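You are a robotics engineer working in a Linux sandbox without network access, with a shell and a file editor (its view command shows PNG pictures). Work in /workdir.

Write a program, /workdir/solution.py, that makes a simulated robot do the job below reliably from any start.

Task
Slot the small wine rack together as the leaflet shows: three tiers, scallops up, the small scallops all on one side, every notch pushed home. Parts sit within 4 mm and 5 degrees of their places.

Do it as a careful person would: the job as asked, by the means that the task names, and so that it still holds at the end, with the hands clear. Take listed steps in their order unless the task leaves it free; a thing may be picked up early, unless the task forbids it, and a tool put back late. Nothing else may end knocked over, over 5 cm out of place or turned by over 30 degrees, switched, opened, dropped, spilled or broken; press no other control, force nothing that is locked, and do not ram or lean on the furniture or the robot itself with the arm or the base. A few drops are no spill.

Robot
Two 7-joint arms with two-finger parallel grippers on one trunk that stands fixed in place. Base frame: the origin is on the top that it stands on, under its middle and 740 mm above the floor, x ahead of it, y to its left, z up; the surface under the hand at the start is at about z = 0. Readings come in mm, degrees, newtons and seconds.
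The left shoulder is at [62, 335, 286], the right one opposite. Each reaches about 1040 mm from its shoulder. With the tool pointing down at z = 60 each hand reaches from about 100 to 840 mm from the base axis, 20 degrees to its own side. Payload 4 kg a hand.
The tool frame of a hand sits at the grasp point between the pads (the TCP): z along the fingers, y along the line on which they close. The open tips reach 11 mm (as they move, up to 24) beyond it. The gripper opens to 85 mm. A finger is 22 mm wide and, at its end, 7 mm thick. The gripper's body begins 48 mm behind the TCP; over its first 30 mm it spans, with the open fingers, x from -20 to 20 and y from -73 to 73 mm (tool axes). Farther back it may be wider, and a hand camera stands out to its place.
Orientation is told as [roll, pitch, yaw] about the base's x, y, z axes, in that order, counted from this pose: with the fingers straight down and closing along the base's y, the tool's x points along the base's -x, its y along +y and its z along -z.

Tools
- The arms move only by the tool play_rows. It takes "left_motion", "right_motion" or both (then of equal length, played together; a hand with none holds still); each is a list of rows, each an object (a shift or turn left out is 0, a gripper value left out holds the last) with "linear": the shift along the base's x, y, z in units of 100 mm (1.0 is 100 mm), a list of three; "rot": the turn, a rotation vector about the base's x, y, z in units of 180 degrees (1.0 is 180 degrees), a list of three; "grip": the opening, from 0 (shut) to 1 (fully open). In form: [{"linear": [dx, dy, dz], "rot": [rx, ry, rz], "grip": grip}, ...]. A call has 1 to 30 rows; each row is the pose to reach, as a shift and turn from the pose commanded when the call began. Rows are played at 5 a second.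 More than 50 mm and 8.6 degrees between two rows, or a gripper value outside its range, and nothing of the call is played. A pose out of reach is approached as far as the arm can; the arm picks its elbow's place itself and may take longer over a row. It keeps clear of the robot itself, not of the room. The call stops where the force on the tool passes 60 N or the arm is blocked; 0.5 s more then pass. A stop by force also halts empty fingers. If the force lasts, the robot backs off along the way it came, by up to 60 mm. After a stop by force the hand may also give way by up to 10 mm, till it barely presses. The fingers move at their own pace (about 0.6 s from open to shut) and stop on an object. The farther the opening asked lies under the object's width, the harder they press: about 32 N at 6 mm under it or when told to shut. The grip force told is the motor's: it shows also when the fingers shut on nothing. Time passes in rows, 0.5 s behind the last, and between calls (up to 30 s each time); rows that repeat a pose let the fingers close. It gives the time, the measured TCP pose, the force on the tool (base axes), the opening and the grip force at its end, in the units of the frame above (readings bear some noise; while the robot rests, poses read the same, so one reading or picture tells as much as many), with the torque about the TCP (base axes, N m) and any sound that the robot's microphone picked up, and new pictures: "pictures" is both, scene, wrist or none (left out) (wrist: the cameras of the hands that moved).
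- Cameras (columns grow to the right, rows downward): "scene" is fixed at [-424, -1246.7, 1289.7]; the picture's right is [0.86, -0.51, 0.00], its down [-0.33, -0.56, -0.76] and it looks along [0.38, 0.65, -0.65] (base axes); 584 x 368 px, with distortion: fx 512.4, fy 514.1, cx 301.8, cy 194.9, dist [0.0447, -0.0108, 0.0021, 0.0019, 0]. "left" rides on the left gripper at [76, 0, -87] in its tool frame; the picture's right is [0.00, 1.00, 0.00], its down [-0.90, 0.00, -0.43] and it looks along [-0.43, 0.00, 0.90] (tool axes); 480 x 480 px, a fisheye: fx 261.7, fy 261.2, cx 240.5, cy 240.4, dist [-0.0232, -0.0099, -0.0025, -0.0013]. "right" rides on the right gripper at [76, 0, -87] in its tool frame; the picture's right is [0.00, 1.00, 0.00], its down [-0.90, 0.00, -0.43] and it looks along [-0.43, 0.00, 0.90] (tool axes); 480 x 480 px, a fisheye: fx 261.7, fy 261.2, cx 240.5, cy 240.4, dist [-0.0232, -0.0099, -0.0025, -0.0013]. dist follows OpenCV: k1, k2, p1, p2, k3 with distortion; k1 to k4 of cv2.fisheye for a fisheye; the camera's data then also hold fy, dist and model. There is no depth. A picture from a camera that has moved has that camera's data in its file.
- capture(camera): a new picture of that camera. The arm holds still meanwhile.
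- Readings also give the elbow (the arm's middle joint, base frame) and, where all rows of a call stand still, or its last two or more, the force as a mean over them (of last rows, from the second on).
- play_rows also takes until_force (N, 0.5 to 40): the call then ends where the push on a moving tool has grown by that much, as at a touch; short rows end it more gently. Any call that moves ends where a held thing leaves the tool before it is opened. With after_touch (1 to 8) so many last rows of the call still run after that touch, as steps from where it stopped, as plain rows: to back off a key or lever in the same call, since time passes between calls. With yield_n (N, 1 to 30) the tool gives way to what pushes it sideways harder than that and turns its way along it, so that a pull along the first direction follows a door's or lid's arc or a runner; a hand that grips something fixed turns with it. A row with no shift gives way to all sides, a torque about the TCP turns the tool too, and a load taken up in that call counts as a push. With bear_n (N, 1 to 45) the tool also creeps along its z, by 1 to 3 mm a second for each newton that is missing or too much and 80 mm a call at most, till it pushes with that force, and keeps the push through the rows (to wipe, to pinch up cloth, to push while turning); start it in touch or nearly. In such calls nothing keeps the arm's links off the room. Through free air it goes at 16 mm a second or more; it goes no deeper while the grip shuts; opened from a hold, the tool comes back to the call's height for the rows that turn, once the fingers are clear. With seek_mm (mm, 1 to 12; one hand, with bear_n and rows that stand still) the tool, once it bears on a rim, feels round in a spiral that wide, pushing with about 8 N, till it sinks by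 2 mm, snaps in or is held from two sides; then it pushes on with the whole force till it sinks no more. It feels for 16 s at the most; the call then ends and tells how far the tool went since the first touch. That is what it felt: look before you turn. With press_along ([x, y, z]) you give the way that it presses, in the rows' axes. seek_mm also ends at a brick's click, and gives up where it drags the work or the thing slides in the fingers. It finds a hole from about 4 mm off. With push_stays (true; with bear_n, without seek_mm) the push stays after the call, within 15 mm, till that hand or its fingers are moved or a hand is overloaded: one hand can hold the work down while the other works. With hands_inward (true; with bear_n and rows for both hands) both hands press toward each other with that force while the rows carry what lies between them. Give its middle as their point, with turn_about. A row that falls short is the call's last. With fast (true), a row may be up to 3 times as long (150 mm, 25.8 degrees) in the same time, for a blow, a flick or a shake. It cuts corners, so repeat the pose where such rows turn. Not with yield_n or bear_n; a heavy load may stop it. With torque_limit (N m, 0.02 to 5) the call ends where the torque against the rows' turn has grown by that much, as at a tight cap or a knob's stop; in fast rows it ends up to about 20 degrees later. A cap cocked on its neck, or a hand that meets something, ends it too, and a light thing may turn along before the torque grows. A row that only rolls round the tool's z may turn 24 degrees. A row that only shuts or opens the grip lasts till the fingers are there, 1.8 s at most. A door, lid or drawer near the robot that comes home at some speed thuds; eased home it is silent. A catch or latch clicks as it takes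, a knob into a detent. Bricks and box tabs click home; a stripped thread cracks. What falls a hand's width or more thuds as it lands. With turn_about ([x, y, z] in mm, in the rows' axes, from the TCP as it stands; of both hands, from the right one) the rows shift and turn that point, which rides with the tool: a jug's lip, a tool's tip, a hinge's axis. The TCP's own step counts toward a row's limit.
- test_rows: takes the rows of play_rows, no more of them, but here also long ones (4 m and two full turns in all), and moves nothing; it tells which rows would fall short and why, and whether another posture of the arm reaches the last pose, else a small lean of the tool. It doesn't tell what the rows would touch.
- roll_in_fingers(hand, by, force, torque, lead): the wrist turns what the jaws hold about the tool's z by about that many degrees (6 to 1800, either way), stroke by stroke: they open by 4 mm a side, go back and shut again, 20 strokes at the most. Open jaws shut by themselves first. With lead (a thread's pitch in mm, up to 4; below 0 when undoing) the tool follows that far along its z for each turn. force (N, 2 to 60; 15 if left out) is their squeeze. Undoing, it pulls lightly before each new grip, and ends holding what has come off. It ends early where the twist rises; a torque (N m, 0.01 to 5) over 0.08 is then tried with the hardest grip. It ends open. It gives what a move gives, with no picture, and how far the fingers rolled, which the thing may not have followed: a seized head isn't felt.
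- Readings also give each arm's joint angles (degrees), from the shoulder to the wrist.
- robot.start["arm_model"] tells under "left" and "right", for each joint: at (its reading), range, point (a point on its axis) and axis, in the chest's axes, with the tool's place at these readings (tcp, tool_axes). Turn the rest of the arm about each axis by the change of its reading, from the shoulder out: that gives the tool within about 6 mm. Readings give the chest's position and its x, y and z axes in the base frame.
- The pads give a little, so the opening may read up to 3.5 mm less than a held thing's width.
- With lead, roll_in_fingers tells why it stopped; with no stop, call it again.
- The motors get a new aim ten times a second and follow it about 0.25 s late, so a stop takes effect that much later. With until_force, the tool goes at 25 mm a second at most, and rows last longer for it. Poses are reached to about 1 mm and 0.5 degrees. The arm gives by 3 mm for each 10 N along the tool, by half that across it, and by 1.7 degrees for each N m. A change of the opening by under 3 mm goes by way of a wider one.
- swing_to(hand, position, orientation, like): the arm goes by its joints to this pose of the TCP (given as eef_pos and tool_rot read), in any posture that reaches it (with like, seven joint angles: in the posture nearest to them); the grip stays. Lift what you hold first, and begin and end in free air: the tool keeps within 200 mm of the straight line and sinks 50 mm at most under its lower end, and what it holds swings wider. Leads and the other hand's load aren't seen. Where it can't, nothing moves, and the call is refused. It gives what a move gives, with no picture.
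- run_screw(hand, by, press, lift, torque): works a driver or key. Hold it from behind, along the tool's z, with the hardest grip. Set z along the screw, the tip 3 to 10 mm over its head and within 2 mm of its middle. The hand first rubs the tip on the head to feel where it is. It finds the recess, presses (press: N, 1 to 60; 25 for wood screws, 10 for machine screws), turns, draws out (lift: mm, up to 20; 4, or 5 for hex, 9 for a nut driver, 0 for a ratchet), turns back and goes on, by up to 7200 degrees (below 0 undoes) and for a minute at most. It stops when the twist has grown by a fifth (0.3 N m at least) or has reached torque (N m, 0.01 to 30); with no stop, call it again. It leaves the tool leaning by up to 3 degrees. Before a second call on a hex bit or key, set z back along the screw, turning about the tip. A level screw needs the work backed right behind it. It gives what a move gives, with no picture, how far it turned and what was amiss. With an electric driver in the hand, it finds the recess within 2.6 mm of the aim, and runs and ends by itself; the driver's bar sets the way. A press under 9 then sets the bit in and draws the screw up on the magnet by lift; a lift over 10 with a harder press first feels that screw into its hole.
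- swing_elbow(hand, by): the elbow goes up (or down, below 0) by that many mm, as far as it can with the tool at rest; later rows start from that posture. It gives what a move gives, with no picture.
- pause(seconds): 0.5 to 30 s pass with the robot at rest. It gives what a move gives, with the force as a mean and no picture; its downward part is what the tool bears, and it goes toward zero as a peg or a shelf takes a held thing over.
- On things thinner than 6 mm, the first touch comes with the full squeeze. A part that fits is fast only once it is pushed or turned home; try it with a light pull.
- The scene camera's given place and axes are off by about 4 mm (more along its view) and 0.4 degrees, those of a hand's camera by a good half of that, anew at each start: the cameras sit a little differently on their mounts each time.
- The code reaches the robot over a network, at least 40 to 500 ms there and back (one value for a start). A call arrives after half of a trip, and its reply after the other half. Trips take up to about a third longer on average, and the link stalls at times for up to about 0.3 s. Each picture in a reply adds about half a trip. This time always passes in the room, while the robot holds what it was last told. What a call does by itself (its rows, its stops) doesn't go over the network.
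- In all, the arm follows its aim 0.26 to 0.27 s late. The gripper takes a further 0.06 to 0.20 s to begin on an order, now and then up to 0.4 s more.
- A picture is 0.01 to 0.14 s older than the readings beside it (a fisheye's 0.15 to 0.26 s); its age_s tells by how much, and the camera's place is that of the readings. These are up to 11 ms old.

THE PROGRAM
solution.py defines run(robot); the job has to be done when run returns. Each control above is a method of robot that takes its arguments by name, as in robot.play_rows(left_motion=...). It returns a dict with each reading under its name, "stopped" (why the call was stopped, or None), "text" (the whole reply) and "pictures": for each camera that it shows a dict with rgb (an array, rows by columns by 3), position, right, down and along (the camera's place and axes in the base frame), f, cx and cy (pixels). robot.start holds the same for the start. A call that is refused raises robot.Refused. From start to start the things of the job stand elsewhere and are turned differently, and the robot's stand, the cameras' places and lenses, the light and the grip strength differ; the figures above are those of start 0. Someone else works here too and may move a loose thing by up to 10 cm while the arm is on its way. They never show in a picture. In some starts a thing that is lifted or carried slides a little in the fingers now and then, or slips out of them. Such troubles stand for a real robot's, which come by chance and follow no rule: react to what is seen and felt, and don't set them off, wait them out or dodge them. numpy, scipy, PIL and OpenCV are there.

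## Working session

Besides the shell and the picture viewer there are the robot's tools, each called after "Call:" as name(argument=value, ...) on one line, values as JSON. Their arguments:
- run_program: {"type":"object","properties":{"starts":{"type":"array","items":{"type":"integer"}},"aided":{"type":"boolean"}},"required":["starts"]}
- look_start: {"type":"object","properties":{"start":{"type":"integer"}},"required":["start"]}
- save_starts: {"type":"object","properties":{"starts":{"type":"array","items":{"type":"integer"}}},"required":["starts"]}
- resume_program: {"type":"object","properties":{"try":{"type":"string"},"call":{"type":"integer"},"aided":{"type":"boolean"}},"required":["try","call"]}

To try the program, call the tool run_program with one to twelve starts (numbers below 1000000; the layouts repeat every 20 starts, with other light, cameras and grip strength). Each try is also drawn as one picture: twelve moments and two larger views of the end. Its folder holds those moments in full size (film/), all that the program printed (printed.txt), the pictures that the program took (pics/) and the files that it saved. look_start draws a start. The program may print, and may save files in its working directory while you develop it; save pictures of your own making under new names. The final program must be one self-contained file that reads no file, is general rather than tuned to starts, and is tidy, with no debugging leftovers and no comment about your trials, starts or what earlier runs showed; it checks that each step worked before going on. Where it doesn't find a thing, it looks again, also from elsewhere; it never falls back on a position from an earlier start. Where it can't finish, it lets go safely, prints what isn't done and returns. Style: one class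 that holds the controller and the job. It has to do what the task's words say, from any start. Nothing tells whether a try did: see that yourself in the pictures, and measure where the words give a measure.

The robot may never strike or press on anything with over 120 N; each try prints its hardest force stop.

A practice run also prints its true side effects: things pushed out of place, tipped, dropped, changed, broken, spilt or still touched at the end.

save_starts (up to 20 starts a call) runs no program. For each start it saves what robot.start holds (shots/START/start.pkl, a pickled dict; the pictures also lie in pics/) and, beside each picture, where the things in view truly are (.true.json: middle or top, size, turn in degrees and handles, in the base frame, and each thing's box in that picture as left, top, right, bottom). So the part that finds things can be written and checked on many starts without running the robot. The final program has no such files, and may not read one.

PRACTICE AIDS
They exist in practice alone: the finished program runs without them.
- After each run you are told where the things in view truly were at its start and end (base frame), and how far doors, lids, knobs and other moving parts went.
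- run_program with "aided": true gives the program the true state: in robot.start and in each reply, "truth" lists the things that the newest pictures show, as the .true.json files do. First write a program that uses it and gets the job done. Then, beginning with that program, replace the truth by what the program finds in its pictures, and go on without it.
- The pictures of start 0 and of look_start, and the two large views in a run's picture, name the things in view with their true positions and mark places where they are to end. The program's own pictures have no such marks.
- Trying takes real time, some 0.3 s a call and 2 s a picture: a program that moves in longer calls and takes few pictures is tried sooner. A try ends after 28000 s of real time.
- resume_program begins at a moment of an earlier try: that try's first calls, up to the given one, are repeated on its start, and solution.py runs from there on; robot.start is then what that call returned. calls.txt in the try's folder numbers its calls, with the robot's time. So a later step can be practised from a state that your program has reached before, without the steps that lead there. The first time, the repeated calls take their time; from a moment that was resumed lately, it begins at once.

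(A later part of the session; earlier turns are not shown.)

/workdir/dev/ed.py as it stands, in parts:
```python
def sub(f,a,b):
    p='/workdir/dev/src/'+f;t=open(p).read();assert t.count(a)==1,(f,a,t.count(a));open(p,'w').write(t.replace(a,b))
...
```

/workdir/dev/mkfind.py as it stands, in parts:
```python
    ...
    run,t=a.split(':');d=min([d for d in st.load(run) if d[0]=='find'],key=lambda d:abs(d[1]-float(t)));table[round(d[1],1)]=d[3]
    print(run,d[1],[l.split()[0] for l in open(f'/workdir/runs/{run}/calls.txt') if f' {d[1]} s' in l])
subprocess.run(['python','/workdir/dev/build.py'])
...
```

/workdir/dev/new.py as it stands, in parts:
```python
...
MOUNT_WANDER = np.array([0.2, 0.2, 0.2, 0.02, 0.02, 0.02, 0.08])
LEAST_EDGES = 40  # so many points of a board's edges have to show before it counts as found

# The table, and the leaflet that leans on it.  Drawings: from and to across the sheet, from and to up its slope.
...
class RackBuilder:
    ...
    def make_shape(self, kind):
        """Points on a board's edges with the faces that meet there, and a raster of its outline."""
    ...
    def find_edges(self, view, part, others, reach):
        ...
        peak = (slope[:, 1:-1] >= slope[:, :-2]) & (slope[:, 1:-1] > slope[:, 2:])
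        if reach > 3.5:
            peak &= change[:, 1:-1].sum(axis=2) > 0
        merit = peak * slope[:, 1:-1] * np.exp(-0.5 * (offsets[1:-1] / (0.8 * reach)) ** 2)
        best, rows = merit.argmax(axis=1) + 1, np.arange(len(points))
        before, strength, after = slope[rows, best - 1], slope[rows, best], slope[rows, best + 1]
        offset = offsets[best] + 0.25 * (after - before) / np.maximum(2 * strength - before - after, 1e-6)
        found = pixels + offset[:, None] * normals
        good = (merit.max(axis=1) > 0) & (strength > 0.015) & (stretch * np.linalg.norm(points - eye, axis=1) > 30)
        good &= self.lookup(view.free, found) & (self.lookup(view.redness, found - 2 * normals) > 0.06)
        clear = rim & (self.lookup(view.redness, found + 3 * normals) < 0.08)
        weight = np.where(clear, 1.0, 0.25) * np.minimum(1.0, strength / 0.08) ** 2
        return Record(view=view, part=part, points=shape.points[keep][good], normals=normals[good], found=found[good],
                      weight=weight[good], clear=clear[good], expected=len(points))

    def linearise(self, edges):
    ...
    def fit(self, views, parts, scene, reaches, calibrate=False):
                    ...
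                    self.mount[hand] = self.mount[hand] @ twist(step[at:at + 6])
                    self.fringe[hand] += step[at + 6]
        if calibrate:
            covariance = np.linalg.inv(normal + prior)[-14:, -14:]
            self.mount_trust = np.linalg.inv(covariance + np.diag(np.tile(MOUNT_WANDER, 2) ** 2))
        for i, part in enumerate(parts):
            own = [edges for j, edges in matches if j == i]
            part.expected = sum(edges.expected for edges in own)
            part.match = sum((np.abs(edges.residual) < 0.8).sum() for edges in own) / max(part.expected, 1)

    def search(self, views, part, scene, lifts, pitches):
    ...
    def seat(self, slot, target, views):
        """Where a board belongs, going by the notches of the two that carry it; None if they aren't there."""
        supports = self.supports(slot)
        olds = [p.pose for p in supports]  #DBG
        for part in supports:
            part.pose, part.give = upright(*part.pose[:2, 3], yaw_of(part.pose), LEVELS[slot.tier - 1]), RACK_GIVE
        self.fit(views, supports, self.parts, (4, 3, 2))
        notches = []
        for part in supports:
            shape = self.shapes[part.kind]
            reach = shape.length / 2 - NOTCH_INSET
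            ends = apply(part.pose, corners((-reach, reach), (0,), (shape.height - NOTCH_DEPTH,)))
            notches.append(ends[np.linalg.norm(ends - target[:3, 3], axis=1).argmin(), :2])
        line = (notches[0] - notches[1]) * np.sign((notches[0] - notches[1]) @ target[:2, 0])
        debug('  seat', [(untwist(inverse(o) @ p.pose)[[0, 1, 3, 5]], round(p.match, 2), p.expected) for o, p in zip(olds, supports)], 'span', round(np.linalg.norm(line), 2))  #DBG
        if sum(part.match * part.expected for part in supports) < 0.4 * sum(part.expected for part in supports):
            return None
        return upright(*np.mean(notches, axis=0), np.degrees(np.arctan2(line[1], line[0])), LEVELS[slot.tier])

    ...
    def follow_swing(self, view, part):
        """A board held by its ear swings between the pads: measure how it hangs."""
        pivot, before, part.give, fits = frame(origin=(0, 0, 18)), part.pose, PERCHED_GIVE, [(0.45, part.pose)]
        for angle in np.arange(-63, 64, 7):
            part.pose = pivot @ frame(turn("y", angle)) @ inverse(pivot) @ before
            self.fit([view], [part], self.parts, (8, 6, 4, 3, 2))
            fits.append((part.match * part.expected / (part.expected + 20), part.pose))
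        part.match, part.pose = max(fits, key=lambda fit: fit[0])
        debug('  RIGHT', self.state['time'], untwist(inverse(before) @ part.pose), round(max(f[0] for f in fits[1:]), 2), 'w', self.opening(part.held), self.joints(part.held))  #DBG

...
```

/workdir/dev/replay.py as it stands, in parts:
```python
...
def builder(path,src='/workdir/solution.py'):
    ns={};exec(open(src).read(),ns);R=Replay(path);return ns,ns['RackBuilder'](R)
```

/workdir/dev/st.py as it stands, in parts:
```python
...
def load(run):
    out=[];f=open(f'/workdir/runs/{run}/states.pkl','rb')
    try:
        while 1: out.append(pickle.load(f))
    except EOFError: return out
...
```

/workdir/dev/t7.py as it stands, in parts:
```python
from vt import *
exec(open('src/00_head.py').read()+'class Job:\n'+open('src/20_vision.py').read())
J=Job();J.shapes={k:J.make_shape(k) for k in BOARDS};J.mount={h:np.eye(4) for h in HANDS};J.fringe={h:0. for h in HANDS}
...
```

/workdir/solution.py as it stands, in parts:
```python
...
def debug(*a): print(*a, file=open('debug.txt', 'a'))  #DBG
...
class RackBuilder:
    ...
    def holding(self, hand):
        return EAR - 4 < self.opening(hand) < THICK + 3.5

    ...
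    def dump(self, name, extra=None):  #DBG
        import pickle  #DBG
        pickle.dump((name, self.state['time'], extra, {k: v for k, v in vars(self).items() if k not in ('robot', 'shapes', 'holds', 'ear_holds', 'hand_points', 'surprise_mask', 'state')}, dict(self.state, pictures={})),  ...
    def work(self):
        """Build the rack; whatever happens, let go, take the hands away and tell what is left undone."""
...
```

```bash
cd /workdir/dev; cat src/30_survey.py src/35_find.py
```

```text
    # ------------------------------------------------------------------ finding things

    def table_reach(self, view):
        """How far to the left this view shows the table, and whether it shows the table's edge there."""
        eye = self.camera(view)[:3, 3]
        xs, ys = np.arange(140.0, 640.0, 8.0), np.arange(eye[1] - 40, eye[1] + 480, 3.0)
        pixels = self.project(view, corners(xs, ys, (0,))).reshape(len(xs), len(ys), 2)
        bare = view.free & ~(cv2.dilate(np.uint8(view.wood), np.ones((5, 5), np.uint8)) > 0)
        light, usable = np.log(self.lookup(view.light, pixels) + 0.02), self.lookup(bare, pixels)
        usable = usable[:, 4:] & usable[:, :-4]
        rows = usable.sum(axis=0)
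        drop = (np.clip(light[:, :-4] - light[:, 4:], -0.2, 0.2) * usable).sum(axis=0) / np.maximum(rows, 20)
        edges = np.flatnonzero((drop > 0.1) & (rows >= 8))
        if len(edges):
            return ys[edges[0] + drop[edges[0]:edges[0] + 5].argmax() + 2], True
        seen = np.flatnonzero(rows >= 20)
        return (ys[seen[-1]] if len(seen) else eye[1]), False

    def find_wall(self):
        """Move the left hand outward till it sees the table's left edge; a wall stands just beyond it."""
        views = [self.look(hand) for hand in HANDS]
        self.table_left, seen = self.table_reach(views[0])
        for hand in HANDS:
            self.state = self.robot.swing_elbow(hand=hand, by=300)
        for _ in range(4):
            self.travel({hand: self.rest_pose(hand) for hand in HANDS}, floor=200, pictures=True)
            views += [self.look(hand) for hand in HANDS]
            if not seen:
                self.table_left, seen = self.table_reach(views[-2])
            if seen:
                break
        return views

    def sweep(self, stations):
        """Take both hands along the table, side by side, and look down at each station (x, step, z, yaw)."""
        goals = [{hand: tool_pose(x, self.table_left - 150 - SURVEY_STEP * (step + 4 * i), z, yaw)
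                  for i, hand in enumerate(HANDS)} for x, step, z, yaw in stations]
        for hand in HANDS:
            self.retire(hand)
        for hand in HANDS:
            self.ready_arm(hand, [goal[hand] for goal in goals])
        views = []
        for goal in goals:
            self.travel(goal, floor=min(goal["left"][2, 3], 200), opening=FULL_OPENING, pictures=True)
            views += [self.look(hand) for hand in HANDS]
        return views

    def layer(self, views, z):
        """For each cell of a level grid over the table: how many views see it, and how many of them see wood."""
        xs, ys = np.arange(TABLE_BACK, TABLE_FRONT, GRID), self.table_left + np.arange(-TABLE_WIDTH - 20, 30, GRID)
        points = corners(xs, ys, (z,)).reshape(len(xs), len(ys), 3)
        seen, wood = np.zeros((2, len(xs), len(ys)), np.float32)
        for view in views:
            cover = self.lookup(view.free + np.uint8(view.wood), self.project(view, points))
            seen += cover > 0
            wood += cover > 1
        return Record(points=points, seen=seen, wood=wood)

    def solid_layer(self, views, z):
        """Cells that no view sees through."""
        layer = self.layer(views, z)
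        layer.values = np.clip(1 - (layer.seen - layer.wood) / 2.5, 0, 1) * np.minimum(layer.wood / 2, 1)
        return layer

    @staticmethod
    def scan(layers, patterns, yaws, count):
        """The best places (score, pose) for patterns of weighted points, one pattern for each layer."""
        half = int(max(np.linalg.norm(points, axis=1).max() for points, _ in patterns) / GRID) + 2
        best, best_yaw = np.full((2,) + layers[0].values.shape, -1.0)
        for yaw in yaws:
            score = 0
            for layer, (points, weights) in zip(layers, patterns):
                cells = np.round(points @ turn("z", yaw)[:2, :2].T / GRID).astype(int) + half
                kernel = np.zeros((2 * half + 1, 2 * half + 1), np.float32)
                np.add.at(kernel, tuple(cells.T), weights)
                score = score + cv2.filter2D(layer.values, -1, kernel, borderType=cv2.BORDER_CONSTANT)
            best_yaw[score > best] = yaw
            best = np.maximum(best, score)
        places = []
        for _ in range(count):
            cell = np.unravel_index(best.argmax(), best.shape)
            pose = upright(*layers[0].points[cell][:2], best_yaw[cell])
            places.append((best[cell], pose))
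            local = np.abs(apply(inverse(pose), layers[0].points))
            best[(local[..., 0] < 45) & (local[..., 1] < 11)] = -1
        return places

    @staticmethod
    def bar_pattern(length, width):
        """Wood over a bar's footprint, and less of it beside the bar and beyond its ends."""
        points = corners(np.arange(-length / 2 - 20, length / 2 + 20, 1.5), np.arange(-90, 90.1, 1.5), (0,))[:, :2]
        along, across = (np.abs(points) - (length / 2, width / 2)).T
        inside = (along < -2) & (across < -2)
        beside = (along < 0) & (across > 3) & (across < 9)
        beyond = (along > 3) & (across < -2)
        weights = inside / inside.sum() - 0.35 * beside / beside.sum() - 0.2 * beyond / beyond.sum()
        return points[weights != 0], weights[weights != 0]

    def find_leaflet(self, views):
        """The pose of the middle of the sheet's lower edge, found by its drawings; None if they don't show."""
        across, layers, patterns = np.arange(-SHEET_WIDTH / 2, SHEET_WIDTH / 2, 1.5), [], []
        for slope in (23, 40, 60, 78, 120, 145):
            layer = self.layer(views, slope * np.cos(np.radians(SHEET_LEAN)))
            layer.values = layer.wood / np.maximum(layer.seen, 1)
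            inked = sum((across > a) & (across < b) for a, b, low, high in DRAWINGS if low < slope < high) > 0
            points = np.c_[np.full(len(across), slope * np.sin(np.radians(SHEET_LEAN))), across]
            layers.append(layer)
            patterns.append((points, (inked / inked.sum() - ~inked / (~inked).sum()) / 6))
        (score, pose), = self.scan(layers, patterns, np.arange(-15, 15.1, 1.5), 1)
        return pose if score > 0.4 else None

    def support(self, views, part, points=None):
        """The share of the part's body, or of these points of it, that the views show as wood."""
        points = self.shapes[part.kind].body if points is None else points
        seen = wood = 0
        for view in views:
            pixels = self.project(view, apply(self.pose_in(part, view), points))
            seen += self.lookup(view.free, pixels).sum()
            wood += self.lookup(view.wood, pixels).sum()
        return wood / max(seen, 1)

    def overlaps(self, part, others):
        """Whether the part would run through one of the others."""
        points = apply(part.pose, self.shapes[part.kind].body)
        for other in others:
            shape, local = self.shapes[other.kind], apply(inverse(other.pose), points)
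            if ((local > shape.low - (0, 5, 0)) & (local < shape.high + (0, 5, 0))).all(axis=1).mean() > 0.04:
                return True
        return False

    @staticmethod
    def new_part(kind, pose, give=STANDING_GIVE):
        return Record(kind=kind, pose=pose, give=give, held=None, slot=None, match=0.0, expected=0)

    def candidates(self, views, known, z, length, width, count):
        """The likeliest places (score, pose) for a bar of wood at this height, apart from the known parts."""
        layer = self.solid_layer(views, z)
        for part in known:
            column = self.part_column(part.kind, part.pose)
            layer.values.flat[np.maximum(*self.gaps(layer.points.reshape(-1, 3), column))[0] < 3] = 0
        return self.scan([layer], [self.bar_pattern(length, width)], np.arange(0, 180, 2.0), count)

    def find_standing(self, views, kinds, known, calibrate=False):
        """Standing parts of these kinds, apart from the known ones: bars of solid cells, tested on their edges."""
        found = []
        for group, z in ((("side",), 92), (("bottle", "neck"), 17), (("foot",), 17)):
            count = len(found) + sum(kind in group for kind in kinds)
            if len(found) == count:
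                continue
            for score, pose in self.candidates(views, known + found, z, self.shapes[group[0]].length, THICK, 30):
                part, scene = self.new_part(group[0], pose), known + found
                if len(found) < count and score > 0.4 and not self.overlaps(part, scene):
                    self.fit(views, [part], scene + [part], (5, 4, 3))
                    seen = part.match * part.expected > LEAST_EDGES and self.support(views, part) > 0.93
                    if seen and not self.overlaps(part, scene):
                        found.append(part)
        if found:
            self.fit(views, found, known + found, (4, 3, 2), calibrate)
            self.sort_rails(views, [part for part in found if part.kind == "bottle"], kinds, known + found)
            self.fit(views, found, known + found, (3, 2, 2), calibrate)
        return [part for part in found if part.match > 0.45 and not self.upside_down(views, part, known + found)]

    def flip(self, kind):
        """The turn that exchanges a board's upper and lower edges."""
        return frame(turn("y", 180), (0, 0, self.shapes[kind].height))

    def upside_down(self, views, part, scene):
        twin = self.new_part(part.kind, part.pose @ self.flip(part.kind))
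        self.fit(views, [twin], [other for other in scene if other is not part] + [twin], (3, 2, 2))
        debug('  flip?', part.kind, round(part.match, 3), round(twin.match - part.match, 3))  #DBG
        return twin.match > part.match + 0.02

    def sort_rails(self, views, rails, kinds, scene):
        """Tell neck rails from bottle rails by which scallops fit their edges."""
        leads = []
        for rail in rails:
            matches = []
            for rail.kind in ("neck", "bottle"):
                self.fit(views, [rail], scene, (2,))
                matches.append(rail.match)
            leads.append(matches[0] - matches[1])
        necks = np.clip((np.array(leads) > 0).sum(), len(rails) - kinds.count("bottle"), kinds.count("neck"))
        for index in np.argsort(leads)[::-1][:necks]:
            rails[index].kind = "neck"

    def laid(self, kind, pose):
        """The pose of a board that lies flat, with its middle over this place."""
        return pose @ frame(turn("x", 90), (0, self.shapes[kind].height / 2, THICK / 2))

    def shares(self, views, masks, points):
        """The mean of each view's masks (first axis) at these points, over the views that see them."""
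        sums = 0
        for view, own in zip(views, masks):
            pixels = self.project(view, points)
            sums = sums + np.array([self.lookup(mask * view.free, pixels) for mask in (np.float32(1), *own)])
        return sums[1:] / np.maximum(sums[0], 3)

    def heap(self, views, known):
        """Points that could be on the edges of boards not yet known, with how much the views speak for that."""
        masks = []
        for view in views:
            strange = cv2.dilate(np.uint8(self.strange_wood(view, known)), np.ones((5, 5)))
            image = cv2.GaussianBlur(np.uint8(np.clip(view.image * 200 / view.white, 0, 255)), (0, 0), 1.0)
            distance = cv2.distanceTransform(np.uint8(cv2.Canny(image, 20, 50) * strange == 0), cv2.DIST_L2, 3)
            near_edge = np.exp(-np.minimum(distance, 9) ** 2 / 5)
            masks.append((cv2.dilate(np.uint8(view.wood), np.ones((5, 5))), strange, near_edge))
        top = max([100] + [self.part_column(part.kind, part.pose)[-1] for part in known]) + 130
        points = corners(*(np.arange(*span, 3 * GRID) for span in (
            (TABLE_BACK, TABLE_FRONT), (self.table_left - TABLE_WIDTH, self.table_left), (GRID, top))))
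        wood, strange, _ = self.shares(views, masks, points)
        points = (points[(wood > 0.6) & (strange > 0.2), None] + corners(*[(-GRID, 0, GRID)] * 3)).reshape(-1, 3)
        wood, strange, edge = self.shares(views, masks, points)
        return Record(points=points, values=np.clip(4 * wood - 3, 0, 1) * (0.15 * strange + edge))

    def fill_heap(self, heap, kind):
        """Poses in which a board's edges suit the heap best: drawn at random, and improved by ever smaller steps."""
        shape, random = self.shapes[kind], np.random.default_rng(0)
        if (heap.values > 0.5).sum() < 100:
            return []
        origin = heap.points.min(axis=0) - 4 * GRID
        cells = np.round((heap.points - origin) / GRID).astype(int)
        sharp = np.zeros(cells.max(axis=0) + 5, np.float32)
        sharp[tuple(cells.T)] = heap.values
        soft = gaussian_filter(maximum_filter(sharp, 3), 1.2)
        middle = np.array([0, 0, shape.height / 2])
        probes = random.permutation(shape.points)[:120] - middle
        places, ends = random.choice(heap.points, (2, 30000), p=heap.values ** 4 / (heap.values ** 4).sum())
        x, y, z = (ends - places).T
        angles = np.c_[random.uniform(0, 2 * np.pi, len(x)), -np.arctan2(z, np.hypot(x, y)), np.arctan2(y, x)]
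        axes = Rotation.from_euler("xyz", angles).as_matrix()
        offsets = random.choice((-1, 1), (len(x), 3)) * (shape.high - middle)
        offsets[:, 0] *= random.random(len(x))
        places = places + np.einsum("nij,nj->ni", axes, offsets)
        for step in np.geomspace(14, 1, 24):
            cells = np.round((places[:, None] + probes @ axes.transpose(0, 2, 1) - origin) / GRID).astype(int)
            scores = (soft if step > 4 else sharp)[tuple(np.clip(cells, 0, np.array(sharp.shape) - 1).T)].mean(axis=0)
            best = scores.reshape(60, -1).argmax(axis=1) + len(scores) // 60 * np.arange(60)
            scores, places, axes = scores[best], np.repeat(places[best], 40, axis=0), np.repeat(axes[best], 40, axis=0)
            jitter = random.normal(size=(2400, 6)) * step * (random.random((2400, 6)) < 0.4) * (2, 1, 1, 1, 1, 1)
            jitter[::40] = 0
            places = places + np.einsum("nij,nj->ni", axes, jitter[:, :3])
            axes = axes @ Rotation.from_rotvec(jitter[:, 3:] / (shape.height / 2, 100, 100)).as_matrix()
        poses = []
        for index in np.argsort(-scores):
            pose = frame(axes[40 * index], places[40 * index])
            shifts = [inverse(other) @ pose for other in poses]
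            if all(np.linalg.norm(shift[:3, 3]) > 8 or abs(np.diag(shift)).min() < 0.97 for shift in shifts):
                poses.append(pose)
                debug('  fill', kind, round(float(scores[index]), 2), (scores > scores[index] - 0.02).sum(), pose[:3, 3], pose[:3, 0], pose[:3, 2])  #DBG
            if len(poses) == 3:
                break
        return [pose @ frame(turn("x", roll)) @ frame(origin=-middle) for pose in poses for roll in (0, 180)]

    def bed_down(self, part):
        """If a board rests squarely on the table, make its pose say so exactly; set its give to match."""
        shape, axis = self.shapes[part.kind], np.abs(part.pose[2, :3]).argmax()
        middle = (shape.low + shape.high) / 2
        spin = Rotation.from_rotvec(np.cross(part.pose[:3, axis] * np.sign(part.pose[2, axis]), (0, 0, 1))).as_matrix()
        place = np.r_[apply(part.pose, middle)[:2], (shape.high - middle)[axis]]
        square = frame(spin @ part.pose[:3, :3], place) @ frame(origin=-middle)
        part.give = PERCHED_GIVE
        if axis and np.abs(apply(square, shape.hull) - apply(part.pose, shape.hull)).max() < 4:
            part.pose, part.give = square, LYING_GIVE if axis == 1 else STANDING_GIVE

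    def find_fallen(self, views, kinds, known):
        """The most convincing board of one of these kinds in any pose, if there is one."""
        options, heap = [], self.heap(views, known)
        for kind in sorted(set(kinds)):
            for pose in self.fill_heap(heap, kind):
                part = self.new_part(kind, pose, FALLEN_GIVE)
                self.fit(views, [part], known + [part], (6, 5, 4, 3, 2))
                self.bed_down(part)
                debug('  lying?', kind, round(part.match, 3), part.expected, round(self.support(views, part), 2), untwist(inverse(pose) @ part.pose))  #DBG
                if part.match > 0.5 and part.match * part.expected > LEAST_EDGES and self.support(views, part) > 0.85:
                    options.append(part)
        return max(options, key=lambda part: part.match, default=None)

    def find_parts(self, views, calibrate):
        """Every board that these views show: in the rack, standing on the table, or fallen over."""
        def missing():
            return list((Counter(STOCK) - Counter(part.kind for part in found)).elements())

        found = self.find_rack(views)
        found += self.find_standing(views, missing(), found, calibrate)
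        while missing() and self.leaflet is not None and (part := self.find_fallen(views, missing(), found)):
            debug('FALLEN', part.kind, apply(part.pose, (0, 0, self.shapes[part.kind].height / 2)), part.pose[2, :3], round(part.match, 2))  #DBG
            found.append(part)
        return found

    def follow_rack(self, views):
        """Find the rack by its feet and lowest rails after it has been pushed about, and refit its boards."""
        seated = [slot.part for slot in self.slots if slot.part]
        bars = [(inverse(self.site) @ part.pose, *self.bar_pattern(self.shapes[part.kind].length, THICK))
                for part in seated[:4]]
        points = np.vstack([apply(pose, np.c_[points, 0 * weights])[:, :2] for pose, points, weights in bars])
        pattern = points, np.concatenate([weights for *_, weights in bars]) / len(bars)
        yaws = yaw_of(self.site) + np.arange(-60, 61, 1.5)
        (_, site), = self.scan([self.solid_layer(views, 22)], [pattern], yaws, 1)
        debug('  RACK moved', round(_, 2), untwist(inverse(self.site) @ site))  #DBG
        for part in seated:
            part.pose, part.give = site @ inverse(self.site) @ part.pose, STANDING_GIVE
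        self.site = site
        self.fit(views, seated, seated, (5, 4, 3, 2))
        self.follow_site()

    def review_slot(self, views, slot):
        """Find out whether a board is home in this slot; return it, or one that only perches on the notches."""
        known, place = slot.part, self.site @ slot.local
        part = self.new_part(slot.kind, known.pose if known else place, PERCHED_GIVE)
        scene = [other.part for other in self.slots if other.part and other is not slot] + [part]
        self.fit(views, [part], scene, (4, 3, 2))
        if slot.tier and part.match < 0.55:
            self.search(views, part, scene, (0, 5, 11, 16, 22), (-4, 0, 4))
        debug('  slot', slot.tier, bool(slot.part), self.misfit(part.kind, part.pose, place), round(part.match, 2), round(self.support(views, part), 2))  #DBG
        if part.match < 0.45 or self.support(views, part) < 0.9:
            slot.part = known if known and slot.tier and self.support(views, known) > 0.9 else None
            return slot.part
        along, across, height = self.misfit(part.kind, part.pose, place)
        slot.part = part if height < 4.5 and max(along, across) < (6 if slot.tier else 2) else None
        if slot.part:
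            part.slot, part.pose = slot, upright(*part.pose[:2, 3], yaw_of(part.pose), LEVELS[slot.tier])
        return part

    def find_rack(self, views):
        """The boards that are in or on the rack now; a board that slipped from the hand may have landed there."""
        seated = [slot.part for slot in self.slots if slot.part]
        if len(seated) > 2 and min(self.support(views, part) for part in seated[:4]) < 0.85:
            self.follow_rack(views)
        top = max(len(seated) - 1, 0) // 2
        found = []
        for slot in self.slots:
            due = slot.tier and all(self.supports(slot))
            found.append(self.review_slot(views, slot) if slot.tier >= top and (slot.part or due) else slot.part)
        return [part for part in found if part]

    def strange_wood(self, view, known):
        """The pixels that show wood over the table where none of the known parts is."""
        low, high = (TABLE_BACK + 60, self.table_left - TABLE_WIDTH + 30), (self.table_front(), self.table_left - 5)
        ring = corners(*zip(low, high), (0,))[[0, 1, 3, 2]]
        rim = np.vstack([np.linspace(a, b, 60) for a, b in zip(ring, np.roll(ring, -1, axis=0))])
        mask = np.zeros(view.wood.shape, np.uint8)
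        cv2.fillPoly(mask, [np.int32(self.project(view, rim))], 1)
        sheet = self.leaflet @ frame(turn("y", SHEET_LEAN))
        pieces = [apply(sheet, corners((-15, 15), (y, y + 60), (z, z + 60)))
                  for y in np.arange(-SHEET_WIDTH / 2, SHEET_WIDTH / 2, 60) for z in np.arange(0, SHEET_HEIGHT, 60)]
        for part in known:
            shape = self.shapes[part.kind]
            cuts = np.linspace(shape.low[0] - 3, shape.high[0] + 3, 7)
            pieces += [apply(self.pose_in(part, view), corners(cuts[i:i + 2], (-12, 12), (0, shape.height + 2)))
                       for i in range(6)]
        for piece in pieces:
            cv2.fillConvexPoly(mask, cv2.convexHull(np.int32(np.round(self.project(view, piece)))), 0)
        return (mask > 0) & view.wood

    def surprise(self, view):
        """The size in pixels of the solid patches of wood that nothing known accounts for."""
        mask = np.uint8(self.strange_wood(view, self.parts) & (view.redness > 0.16))
        return int(cv2.morphologyEx(mask, cv2.MORPH_OPEN, np.ones((5, 5), np.uint8)).sum())
```

```bash
cd /workdir/dev; python - <<'E'
import glob,re,collections,numpy as np
S=collections.defaultdict(list);F=[]
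for f in sorted(glob.glob('/workdir/runs/0[23]*/debug.txt')):
    key=None;prev=''
    for l in open(f):
        if l.startswith('MOVE'):
            w=l.split();key=(w[2],w[-3]);mv=w[1]
        if l.startswith('  held') and key:
            w=l.split(']')[1].split();S[key].append((float(w[0]),int(w[1])))
            if prev.startswith('  first') and '031_start109' not in f: print(f.split('/')[3],mv,key,prev.strip(),'=>',l.strip())
        prev=l
for k in sorted(S): a=np.array(S[k]);print(k,len(a),np.round(np.percentile(a[:,0],[0,2,50]),2),np.percentile(a[:,1],[0,2,50]))
E
cat > snap.py <<'E'
"""snap.py RUN...: replay runs and keep what follow_slide was given"""
import sys,pickle,copy,replay,os,numpy as np,cv2
os.makedirs('/workdir/snaps',exist_ok=True);os.chdir('/tmp')
for run in sys.argv[1:]:
    ns,B=replay.builder('/workdir/runs/'+run,f'/workdir/runs/{run}/solution.py');ns['debug']=lambda *a:None;B.dump=lambda *a:None
    out=[];mv,fs=B.make_view,B.follow_slide
    def make_view(hand,p):
        v=mv(hand,p);v.picture=p;return v
    def follow_slide(view,part):
        if not B.holding(part.held): return False
        s=dict(run=run,time=B.state['time'],hand=view.hand,picture=dict(view.picture,rgb=cv2.imencode('.png',view.picture['rgb'])[1]),state=dict(B.state,pictures={}),index=[p is part for p in B.parts].index(True),
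               vars=copy.deepcopy(dict(parts=[ns['Record'](**dict(vars(p),slot=None)) for p in B.parts],mount=B.mount,fringe=B.fringe,mount_trust=B.mount_trust)))
        s['ok']=fs(view,part);s['pose']=part.pose;s['match']=part.match;out.append(s);return s['ok']
    B.make_view,B.follow_slide=make_view,follow_slide
    try: B.work()
    except replay.End: print('ended',run,B.state['time'])
    pickle.dump(out,open(f'/workdir/snaps/{run}.pkl','wb'));print(run,len(out),flush=True)
E
export OMP_NUM_THREADS=1 OPENBLAS_NUM_THREADS=1; ls /workdir/runs | grep -E '^(031|027)' | timeout 560 xargs -P2 -n1 env PYTHONPATH=/workdir/dev python snap.py 2>&1 | grep -v complete
```

```text
026_start72 37.8 ('neck', '0') first try [  0.3  -0.2 -16.4  -0.   -0.   -0. ] 0.84 => held [ -0.4  -0.2 -16.8  -0.    0.1  -0. ] 0.89 95 w 17.9
026_start72 342.3 ('side', '0') first try [-0.3  0.1  1.3 -0.  -2.3  0. ] 0.08 => held [ -2.2   0.1 -29.8  -0.1   0.2   0.1] 0.84 51 w 18.1
026_start73 279.9 ('neck', '0') first try [-8.1 -0.5 -7.9  0.1 -1.5 -0.4] 0.29 => held [ -0.2   0.1 -25.8  -0.1   0.3   0.2] 0.82 102 w 18.2
026_start73 360.1 ('side', '0') first try [-0.1  0.1 -7.  -0.1  0.2  0.1] 0.69 => held [ 1.1  0.1 -7.8 -0.1 -0.6  0.1] 0.73 49 w 18.1
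027_start77 164.6 ('bottle', '0') first try [-10.5   0.7  -8.3  -0.1   2.5   0.1] 0.24 => held [ -0.5   0.1 -28.    0.    0.6  -0. ] 0.84 83 w 18.1
027_start77 294.3 ('side', '0') first try [-0.5 -0.2 -6.6  0.1  0.3  0.1] 0.72 => held [ 0.  -0.2 -7.1  0.1 -0.1  0.1] 0.76 49 w 18.0
027_start84 425.3 ('neck', '0') first try [ 2.9  0.9 -5.4 -0.2  2.   0.1] 0.35 => held [ -0.5   0.1 -31.   -0.    0.4  -0.1] 0.79 86 w 18.2
027_start86 175.6 ('side', '15') first try [-0.1  0.   0.1 -0.   0.1 -0.1] 0.54 => held [-0.5  0.   0.4 -0.   0.3 -0.1] 0.56 48 w 17.9
028_start91 690.9 ('neck', '0') first try [-1.3  0.8 -2.2 -0.2  5.6  0.1] 0.31 => held [ -0.3  -0.  -25.6   0.    0.2  -0.1] 0.8 102 w 18.0
028_start92 253.6 ('side', '0') first try [ 3.   0.3 -9.1 -0.3  5.2 -0.3] 0.27 => held [  0.   -0.1 -24.3   0.    0.4  -0.1] 0.83 51 w 17.9
028_start95 433.2 ('side', '0') first try [-0.8  0.  -0.1 -0.   1.7 -0. ] 0.19 => held [  0.2  -0.1 -26.5   0.1   0.2  -0. ] 0.75 51 w 18.1
031_start101 199.2 ('side', '0') first try [-0.8  0.1  0.5 -0.   1.5  0. ] 0.21 => held [ -0.5   0.  -31.2  -0.    0.5   0. ] 0.83 49 w 18.2
031_start105 277.4 ('side', '0') first try [  1.7  -0.1 -10.6   0.1   0.7  -0. ] 0.47 => held [ -1.1  -0.1 -10.7   0.    0.8  -0.1] 0.75 49 w 18.2
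031_start106 172.3 ('side', '15') first try [-0.5  0.  -0.1 -0.   0.4 -0. ] 0.54 => held [-0.8  0.   0.1 -0.   0.6 -0. ] 0.58 41 w 18.0
031_start112 260.9 ('side', '15') first try [-0.5 -0.   0.  -0.   0.4  0. ] 0.55 => held [-0.2 -0.  -0.3 -0.   0.2  0. ] 0.59 41 w 18.2
('bottle', '0') 403 [0.63 0.67 0.8 ] [52. 53. 57.]
('bottle', '15') 42 [0.64 0.65 0.76] [51. 51. 55.]
('bottle', '30') 22 [0.47 0.49 1.  ] [0.   3.78 9.  ]
('foot', '0') 176 [0.57 0.64 0.74] [53. 55. 59.]
('foot', '15') 13 [0.65 0.65 0.73] [52. 52. 57.]
('neck', '0') 410 [0.65 0.7  0.8 ] [53. 53. 61.]
('neck', '15') 45 [0.7  0.71 0.8 ] [51. 51. 54.]
('side', '0') 487 [0.56 0.6  0.69] [43. 49. 53.]
('side', '15') 87 [0.56 0.57 0.64] [41.   42.44 56.  ]
Traceback (most recent call last):
Traceback (most recent call last):
  File "/workdir/dev/snap.py", line 2, in <module>
    import sys,pickle,copy,replay,os,numpy as np,cv2
  File "/workdir/dev/replay.py", line 2, in <module>
    import sys,pickle,cv2,numpy as np
ModuleNotFoundError: No module named 'cv2'
  File "/workdir/dev/snap.py", line 2, in <module>
    import sys,pickle,copy,replay,os,numpy as np,cv2
  File "/workdir/dev/replay.py", line 2, in <module>
    import sys,pickle,cv2,numpy as np
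ModuleNotFoundError: No module named 'cv2'
Traceback (most recent call last):
Traceback (most recent call last):
  File "/workdir/dev/snap.py", line 2, in <module>
    import sys,pickle,copy,replay,os,numpy as np,cv2
  File "/workdir/dev/replay.py", line 2, in <module>
    import sys,pickle,cv2,numpy as np
ModuleNotFoundError: No module named 'cv2'
  File "/workdir/dev/snap.py", line 2, in <module>
    import sys,pickle,copy,replay,os,numpy as np,cv2
  File "/workdir/dev/replay.py", line 2, in <module>
    import sys,pickle,cv2,numpy as np
ModuleNotFoundError: No module named 'cv2'
Traceback (most recent call last):
  File "/workdir/dev/snap.py", line 2, in <module>
    import sys,pickle,copy,replay,os,numpy as np,cv2
  File "/workdir/dev/replay.py", line 2, in <module>
    import sys,pickle,cv2,numpy as np
ModuleNotFoundError: No module named 'cv2'
Traceback (most recent call last):
  File "/workdir/dev/snap.py", line 2, in <module>
    import sys,pickle,copy,replay,os,numpy as np,cv2
  File "/workdir/dev/replay.py", line 2, in <module>
    import sys,pickle,cv2,numpy as np
ModuleNotFoundError: No module named 'cv2'
Traceback (most recent call last):
  File "/workdir/dev/snap.py", line 2, in <module>
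    import sys,pickle,copy,replay,os,numpy as np,cv2
  File "/workdir/dev/replay.py", line 2, in <module>
    import sys,pickle,cv2,numpy as np
ModuleNotFoundError: No module named 'cv2'
Traceback (most recent call last):
  File "/workdir/dev/snap.py", line 2, in <module>
    import sys,pickle,copy,replay,os,numpy as np,cv2
  File "/workdir/dev/replay.py", line 2, in <module>
    import sys,pickle,cv2,numpy as np
ModuleNotFoundError: No module named 'cv2'
Traceback (most recent call last):
  File "/workdir/dev/snap.py", line 2, in <module>
    import sys,pickle,copy,replay,os,numpy as np,cv2
  File "/workdir/dev/replay.py", line 2, in <module>
    import sys,pickle,cv2,numpy as np
ModuleNotFoundError: No module named 'cv2'
Traceback (most recent call last):
  File "/workdir/dev/snap.py", line 2, in <module>
    import sys,pickle,copy,replay,os,numpy as np,cv2
  File "/workdir/dev/replay.py", line 2, in <module>
    import sys,pickle,cv2,numpy as np
ModuleNotFoundError: No module named 'cv2'
Traceback (most recent call last):
  File "/workdir/dev/snap.py", line 2, in <module>
    import sys,pickle,copy,replay,os,numpy as np,cv2
  File "/workdir/dev/replay.py", line 2, in <module>
    import sys,pickle,cv2,numpy as np
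ModuleNotFoundError: No module named 'cv2'
Traceback (most recent call last):
  File "/workdir/dev/snap.py", line 2, in <module>
    import sys,pickle,copy,replay,os,numpy as np,cv2
  File "/workdir/dev/replay.py", line 2, in <module>
    import sys,pickle,cv2,numpy as np
ModuleNotFoundError: No module named 'cv2'
Traceback (most recent call last):
  File "/workdir/dev/snap.py", line 2, in <module>
    import sys,pickle,copy,replay,os,numpy as np,cv2
  File "/workdir/dev/replay.py", line 2, in <module>
    import sys,pickle,cv2,numpy as np
ModuleNotFoundError: No module named 'cv2'
Traceback (most recent call last):
  File "/workdir/dev/snap.py", line 2, in <module>
    import sys,pickle,copy,replay,os,numpy as np,cv2
  File "/workdir/dev/replay.py", line 2, in <module>
    import sys,pickle,cv2,numpy as np
ModuleNotFoundError: No module named 'cv2'
Traceback (most recent call last):
  File "/workdir/dev/snap.py", line 2, in <module>
    import sys,pickle,copy,replay,os,numpy as np,cv2
  File "/workdir/dev/replay.py", line 2, in <module>
    import sys,pickle,cv2,numpy as np
ModuleNotFoundError: No module named 'cv2'
Traceback (most recent call last):
  File "/workdir/dev/snap.py", line 2, in <module>
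    import sys,pickle,copy,replay,os,numpy as np,cv2
  File "/workdir/dev/replay.py", line 2, in <module>
    import sys,pickle,cv2,numpy as np
ModuleNotFoundError: No module named 'cv2'
Traceback (most recent call last):
  File "/workdir/dev/snap.py", line 2, in <module>
    import sys,pickle,copy,replay,os,numpy as np,cv2
  File "/workdir/dev/replay.py", line 2, in <module>
    import sys,pickle,cv2,numpy as np
ModuleNotFoundError: No module named 'cv2'
Traceback (most recent call last):
  File "/workdir/dev/snap.py", line 2, in <module>
    import sys,pickle,copy,replay,os,numpy as np,cv2
  File "/workdir/dev/replay.py", line 2, in <module>
    import sys,pickle,cv2,numpy as np
ModuleNotFoundError: No module named 'cv2'
Traceback (most recent call last):
  File "/workdir/dev/snap.py", line 2, in <module>
    import sys,pickle,copy,replay,os,numpy as np,cv2
  File "/workdir/dev/replay.py", line 2, in <module>
    import sys,pickle,cv2,numpy as np
ModuleNotFoundError: No module named 'cv2'
Traceback (most recent call last):
  File "/workdir/dev/snap.py", line 2, in <module>
    import sys,pickle,copy,replay,os,numpy as np,cv2
  File "/workdir/dev/replay.py", line 2, in <module>
    import sys,pickle,cv2,numpy as np
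ModuleNotFoundError: No module named 'cv2'
Traceback (most recent call last):
  File "/workdir/dev/snap.py", line 2, in <module>
    import sys,pickle,copy,replay,os,numpy as np,cv2
  File "/workdir/dev/replay.py", line 2, in <module>
    import sys,pickle,cv2,numpy as np
ModuleNotFoundError: No module named 'cv2'
Traceback (most recent call last):
  File "/workdir/dev/snap.py", line 2, in <module>
    import sys,pickle,copy,replay,os,numpy as np,cv2
  File "/workdir/dev/replay.py", line 2, in <module>
    import sys,pickle,cv2,numpy as np
ModuleNotFoundError: No module named 'cv2'
Traceback (most recent call last):
  File "/workdir/dev/snap.py", line 2, in <module>
    import sys,pickle,copy,replay,os,numpy as np,cv2
  File "/workdir/dev/replay.py", line 2, in <module>
    import sys,pickle,cv2,numpy as np
ModuleNotFoundError: No module named 'cv2'
Traceback (most recent call last):
  File "/workdir/dev/snap.py", line 2, in <module>
    import sys,pickle,copy,replay,os,numpy as np,cv2
  File "/workdir/dev/replay.py", line 2, in <module>
    import sys,pickle,cv2,numpy as np
ModuleNotFoundError: No module named 'cv2'
```

```bash
cd /workdir/dev; export OMP_NUM_THREADS=1 OPENBLAS_NUM_THREADS=1; (ls /workdir/runs | grep -E '^031'; echo 026_start72 026_start73 027_start77 027_start84 028_start91 028_start92 028_start95) | timeout 570 xargs -P2 -n1 python snap.py 2>&1 | grep -v complete | tail -40
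```

```text
031_start102 34
031_start101 34
031_start103 34
031_start104 36
031_start105 34
031_start106 34
031_start107 40
031_start108 36
031_start110 34
031_start111 36
031_start109 53
031_start112 36
026_start72 37
027_start77 38
026_start73 36
027_start84 36
028_start92 36
028_start91 37
028_start95 37
```

```bash
cd /workdir/dev; cp -r src src_run031; python - <<'E'
from ed import *
sub('20_vision.py','''        good = (merit.max(axis=1) > 0) & (strength > 0.015) & (stretch * np.linalg.norm(points - eye, axis=1) > 30)
''','''        distance = np.linalg.norm(points - eye, axis=1)
        good = (merit.max(axis=1) > 0) & (strength > 0.015) & (stretch * distance > 30)
''')
sub('20_vision.py','''        return Record(view=view, part=part, points=shape.points[keep][good], normals=normals[good], found=found[good],
                      weight=weight[good], clear=clear[good], expected=len(points))
''','''        slack = np.maximum(EDGE_PIXELS, EDGE_MM * view.focal[0] / distance)
        return Record(view=view, part=part, points=shape.points[keep][good], normals=normals[good], found=found[good],
                      weight=weight[good], clear=clear[good], slack=slack[good], expected=len(points))
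''')
sub('20_vision.py','''            part.match = sum((np.abs(edges.residual) < 0.8).sum() for edges in own) / max(part.expected, 1)
''','''            part.hits = sum((np.abs(edges.residual) < edges.slack).sum() for edges in own)
            part.match = part.hits / max(part.expected, LEAST_EDGES)
''')
sub('00_head.py','''LEAST_EDGES = 40  # so many points of a board's edges have to show before it counts as found
''','''EDGE_PIXELS, EDGE_MM = 0.8, 0.2  # a point of an edge matches the picture within either
LEAST_EDGES = 40  # so many points of a board's edges have to show before it counts as found
''')
sub('35_find.py','match=0.0, expected=0)','match=0.0, hits=0, expected=0)')
sub('35_find.py','seen = part.match * part.expected > LEAST_EDGES and','seen = part.hits > LEAST_EDGES and')
sub('35_find.py','part.match > 0.5 and part.match * part.expected > LEAST_EDGES and','part.match > 0.5 and part.hits > LEAST_EDGES and')
sub('50_job.py','sum(part.match * part.expected for part in supports)','sum(part.hits for part in supports)')
sub('50_job.py','part.match * part.expected / (part.expected + 20)','part.hits / (part.expected + 20)')
E
python build.py; cp ../solution.py new.py
cat > t37.py <<'E'
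"""follow_slide on snapshots with new.py"""
import sys,pickle,glob,numpy as np,cv2,os,copy,collections
from types import SimpleNamespace
np.set_printoptions(precision=1,suppress=True,linewidth=200)
ns={};exec(open('/workdir/dev/new.py').read(),ns);ns['debug']=lambda *a:None
ns['EDGE_MM']=float(os.environ.get('MM',ns['EDGE_MM']))
S=collections.defaultdict(list)
for f in sorted(glob.glob('/workdir/snaps/*.pkl')):
    for s in pickle.load(open(f,'rb')):
        B=ns['RackBuilder'].__new__(ns['RackBuilder']);B.shapes=globals().setdefault('SH',{k:B.make_shape(k) for k in ns['BOARDS']}) if 'SH' not in globals() else SH
        vars(B).update(s['vars']);B.state=s['state'];p=B.parts[s['index']];before=p.pose
        v=B.make_view(s['hand'],dict(s['picture'],rgb=cv2.imdecode(s['picture']['rgb'],1)))
        ok=B.follow_slide(v,p);d=ns['untwist'](ns['inverse'](s['pose'])@p.pose)
        S[p.kind,round(ns['lean_of'](p.hold))].append(p.match)
        if ok!=s['ok'] or np.abs(d).max()>.5: print(s['run'],s['time'],p.kind,ok,s['ok'],'new',ns['untwist'](ns['inverse'](before)@p.pose),round(p.match,2),'old',ns['untwist'](ns['inverse'](before)@s['pose']),round(s['match'],2))
for k in sorted(S): print(k,len(S[k]),np.round(np.percentile(S[k],[0,2,50]),2))
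E
export OMP_NUM_THREADS=1 OPENBLAS_NUM_THREADS=1; (MM=0.2 python t37.py > /tmp/a.txt 2>&1 & MM=0.3 python t37.py > /tmp/b.txt 2>&1; wait); cat /tmp/a.txt; echo; cat /tmp/b.txt
```

```text
1798 lines
031_start106 193.9 side True True new [0. 0. 0. 0. 0. 0.] 0.56 old [-0.8  0.   0.1 -0.   0.6  0. ] 0.58
031_start109 726.3 bottle True True new [-0.4 -0.   0.9 -0.   0.4 -0. ] 0.55 old [ 5.7 -0.   2.8 -0.  -8.6 -0. ] 1.0
031_start109 729.7 bottle True True new [-2.6 -0.  -3.1 -0.   3.9 -0. ] 0.4 old [-0.  -0.  -3.6 -0.  -1.6  0. ] 1.0
031_start109 735.6 bottle False True new [0. 0. 0. 0. 0. 0.] 0.22 old [ 0.   0.   1.7 -0.   0.7  0. ] 1.0
031_start109 738.7 bottle False True new [-0.  0.  0.  0. -0. -0.] 0.22 old [-0.  0.  0.  0. -0. -0.] 1.0
031_start109 745.2 bottle False True new [-0.  0. -0.  0. -0.  0.] 0.21 old [ 0.  0. -4. -0. -1. -0.] 0.69
031_start109 751.2 bottle False True new [-0.  0. -0.  0.  0.  0.] 0.22 old [-0.  0. -0.  0.  0.  0.] 0.64
031_start109 757.6 bottle False True new [-0. -0. -0.  0.  0.  0.] 0.25 old [-0.  -0.   3.4  0.   0.7 -0. ] 1.0
031_start109 762.0 bottle False True new [0. 0. 0. 0. 0. 0.] 0.22 old [0. 0. 0. 0. 0. 0.] 1.0
031_start109 768.3 bottle False True new [-0. -0. -0.  0.  0.  0.] 0.22 old [-0. -0. -0.  0.  0.  0.] 1.0
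031_start109 772.6 bottle False True new [ 0. -0.  0.  0.  0.  0.] 0.22 old [ 0. -0.  0.  0.  0.  0.] 1.0
031_start109 782.5 bottle False True new [-0.  0. -0.  0.  0.  0.] 0.16 old [-0.   0.  -2.1 -0.  -1.   0. ] 1.0
031_start109 788.2 bottle False True new [-0. -0. -0.  0. -0.  0.] 0.23 old [ 0.6 -0.  -1.9  0.   0.8  0. ] 0.47
031_start109 795.5 bottle False True new [-0. -0.  0.  0.  0.  0.] 0.18 old [ 6.   0.   4.1 -0.   0.2 -0. ] 0.83
031_start109 798.6 bottle False True new [-0. -0. -0.  0.  0.  0.] 0.28 old [-0. -0. -0.  0.  0.  0.] 1.0
031_start109 804.9 bottle False True new [-0.  0.  0.  0.  0.  0.] 0.3 old [ 0.   0.  -0.8 -0.  -0.3 -0. ] 1.0
031_start109 808.0 bottle False True new [-0.  0.  0. -0.  0.  0.] 0.25 old [-0.  0.  0. -0.  0.  0.] 1.0
031_start109 814.2 bottle False True new [-0. -0. -0.  0.  0.  0.] 0.22 old [ 0.  -0.   0.8  0.   0.3  0. ] 1.0
031_start109 877.6 bottle True True new [ 0.1 -0.  -0.8 -0.  -0.5 -0. ] 0.57 old [0. 0. 0. 0. 0. 0.] 0.53
('bottle', 0) 158 [0.7 0.7 0.8]
('bottle', 15) 22 [0.7 0.7 0.8]
('bottle', 30) 22 [0.2 0.2 0.2]
('foot', 0) 70 [0.6 0.6 0.7]
('foot', 15) 9 [0.7 0.7 0.8]
('neck', 0) 172 [0.7 0.7 0.8]
('neck', 15) 15 [0.7 0.7 0.8]
('side', 0) 191 [0.6 0.6 0.7]
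('side', 15) 39 [0.6 0.6 0.7]

026_start73 377.6 side True True new [-0.3  0.  -7.   0.   0.3  0. ] 0.74 old [ 1.1  0.  -7.8  0.  -0.6  0. ] 0.73
031_start106 193.9 side True True new [0. 0. 0. 0. 0. 0.] 0.61 old [-0.8  0.   0.1 -0.   0.6  0. ] 0.58
031_start109 630.9 side True True new [ 0.3 -0.  -0.8 -0.  -0.1 -0. ] 0.6 old [ 0. -0.  0. -0.  0.  0.] 0.59
031_start109 726.3 bottle True True new [-0.4 -0.   0.9 -0.   0.4 -0. ] 0.55 old [ 5.7 -0.   2.8 -0.  -8.6 -0. ] 1.0
031_start109 729.7 bottle True True new [-2.6 -0.  -3.1 -0.   3.9 -0. ] 0.4 old [-0.  -0.  -3.6 -0.  -1.6  0. ] 1.0
031_start109 735.6 bottle False True new [0. 0. 0. 0. 0. 0.] 0.22 old [ 0.   0.   1.7 -0.   0.7  0. ] 1.0
031_start109 738.7 bottle False True new [-0.  0.  0.  0. -0. -0.] 0.22 old [-0.  0.  0.  0. -0. -0.] 1.0
031_start109 745.2 bottle False True new [-0.  0. -0.  0. -0.  0.] 0.21 old [ 0.  0. -4. -0. -1. -0.] 0.69
031_start109 751.2 bottle False True new [-0.  0. -0.  0.  0.  0.] 0.22 old [-0.  0. -0.  0.  0.  0.] 0.64
031_start109 757.6 bottle False True new [-0. -0. -0.  0.  0.  0.] 0.25 old [-0.  -0.   3.4  0.   0.7 -0. ] 1.0
031_start109 762.0 bottle False True new [0. 0. 0. 0. 0. 0.] 0.22 old [0. 0. 0. 0. 0. 0.] 1.0
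031_start109 768.3 bottle False True new [-0. -0. -0.  0.  0.  0.] 0.22 old [-0. -0. -0.  0.  0.  0.] 1.0
031_start109 772.6 bottle False True new [ 0. -0.  0.  0.  0.  0.] 0.22 old [ 0. -0.  0.  0.  0.  0.] 1.0
031_start109 782.5 bottle False True new [-0.  0. -0.  0.  0.  0.] 0.16 old [-0.   0.  -2.1 -0.  -1.   0. ] 1.0
031_start109 788.2 bottle False True new [-0. -0. -0.  0. -0.  0.] 0.25 old [ 0.6 -0.  -1.9  0.   0.8  0. ] 0.47
031_start109 795.5 bottle False True new [-0. -0.  0.  0.  0.  0.] 0.23 old [ 6.   0.   4.1 -0.   0.2 -0. ] 0.83
031_start109 798.6 bottle False True new [-0. -0. -0.  0.  0.  0.] 0.28 old [-0. -0. -0.  0.  0.  0.] 1.0
031_start109 804.9 bottle False True new [-0.  0.  0.  0.  0.  0.] 0.25 old [ 0.   0.  -0.8 -0.  -0.3 -0. ] 1.0
031_start109 808.0 bottle False True new [-0.  0.  0. -0.  0.  0.] 0.25 old [-0.  0.  0. -0.  0.  0.] 1.0
031_start109 814.2 bottle False True new [-0. -0. -0.  0.  0.  0.] 0.22 old [ 0.  -0.   0.8  0.   0.3  0. ] 1.0
031_start109 877.6 bottle True True new [ 0.1 -0.  -0.8 -0.  -0.5 -0. ] 0.59 old [0. 0. 0. 0. 0. 0.] 0.53
031_start109 904.6 bottle True True new [-0.1 -0.   0.9 -0.   0.5  0. ] 0.52 old [ 0.1 -0.  -0.9 -0.  -0.6 -0. ] 0.52
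031_start109 916.0 bottle True True new [-0.6 -0.   1.8 -0.   0.3  0. ] 0.56 old [0. 0. 0. 0. 0. 0.] 0.52
('bottle', 0) 158 [0.7 0.7 0.8]
('bottle', 15) 22 [0.7 0.7 0.8]
('bottle', 30) 22 [0.2 0.2 0.2]
('foot', 0) 70 [0.6 0.6 0.8]
('foot', 15) 9 [0.7 0.7 0.8]
('neck', 0) 172 [0.7 0.7 0.8]
('neck', 15) 15 [0.7 0.7 0.8]
('side', 0) 191 [0.6 0.7 0.7]
('side', 15) 39 [0.6 0.6 0.7]
```

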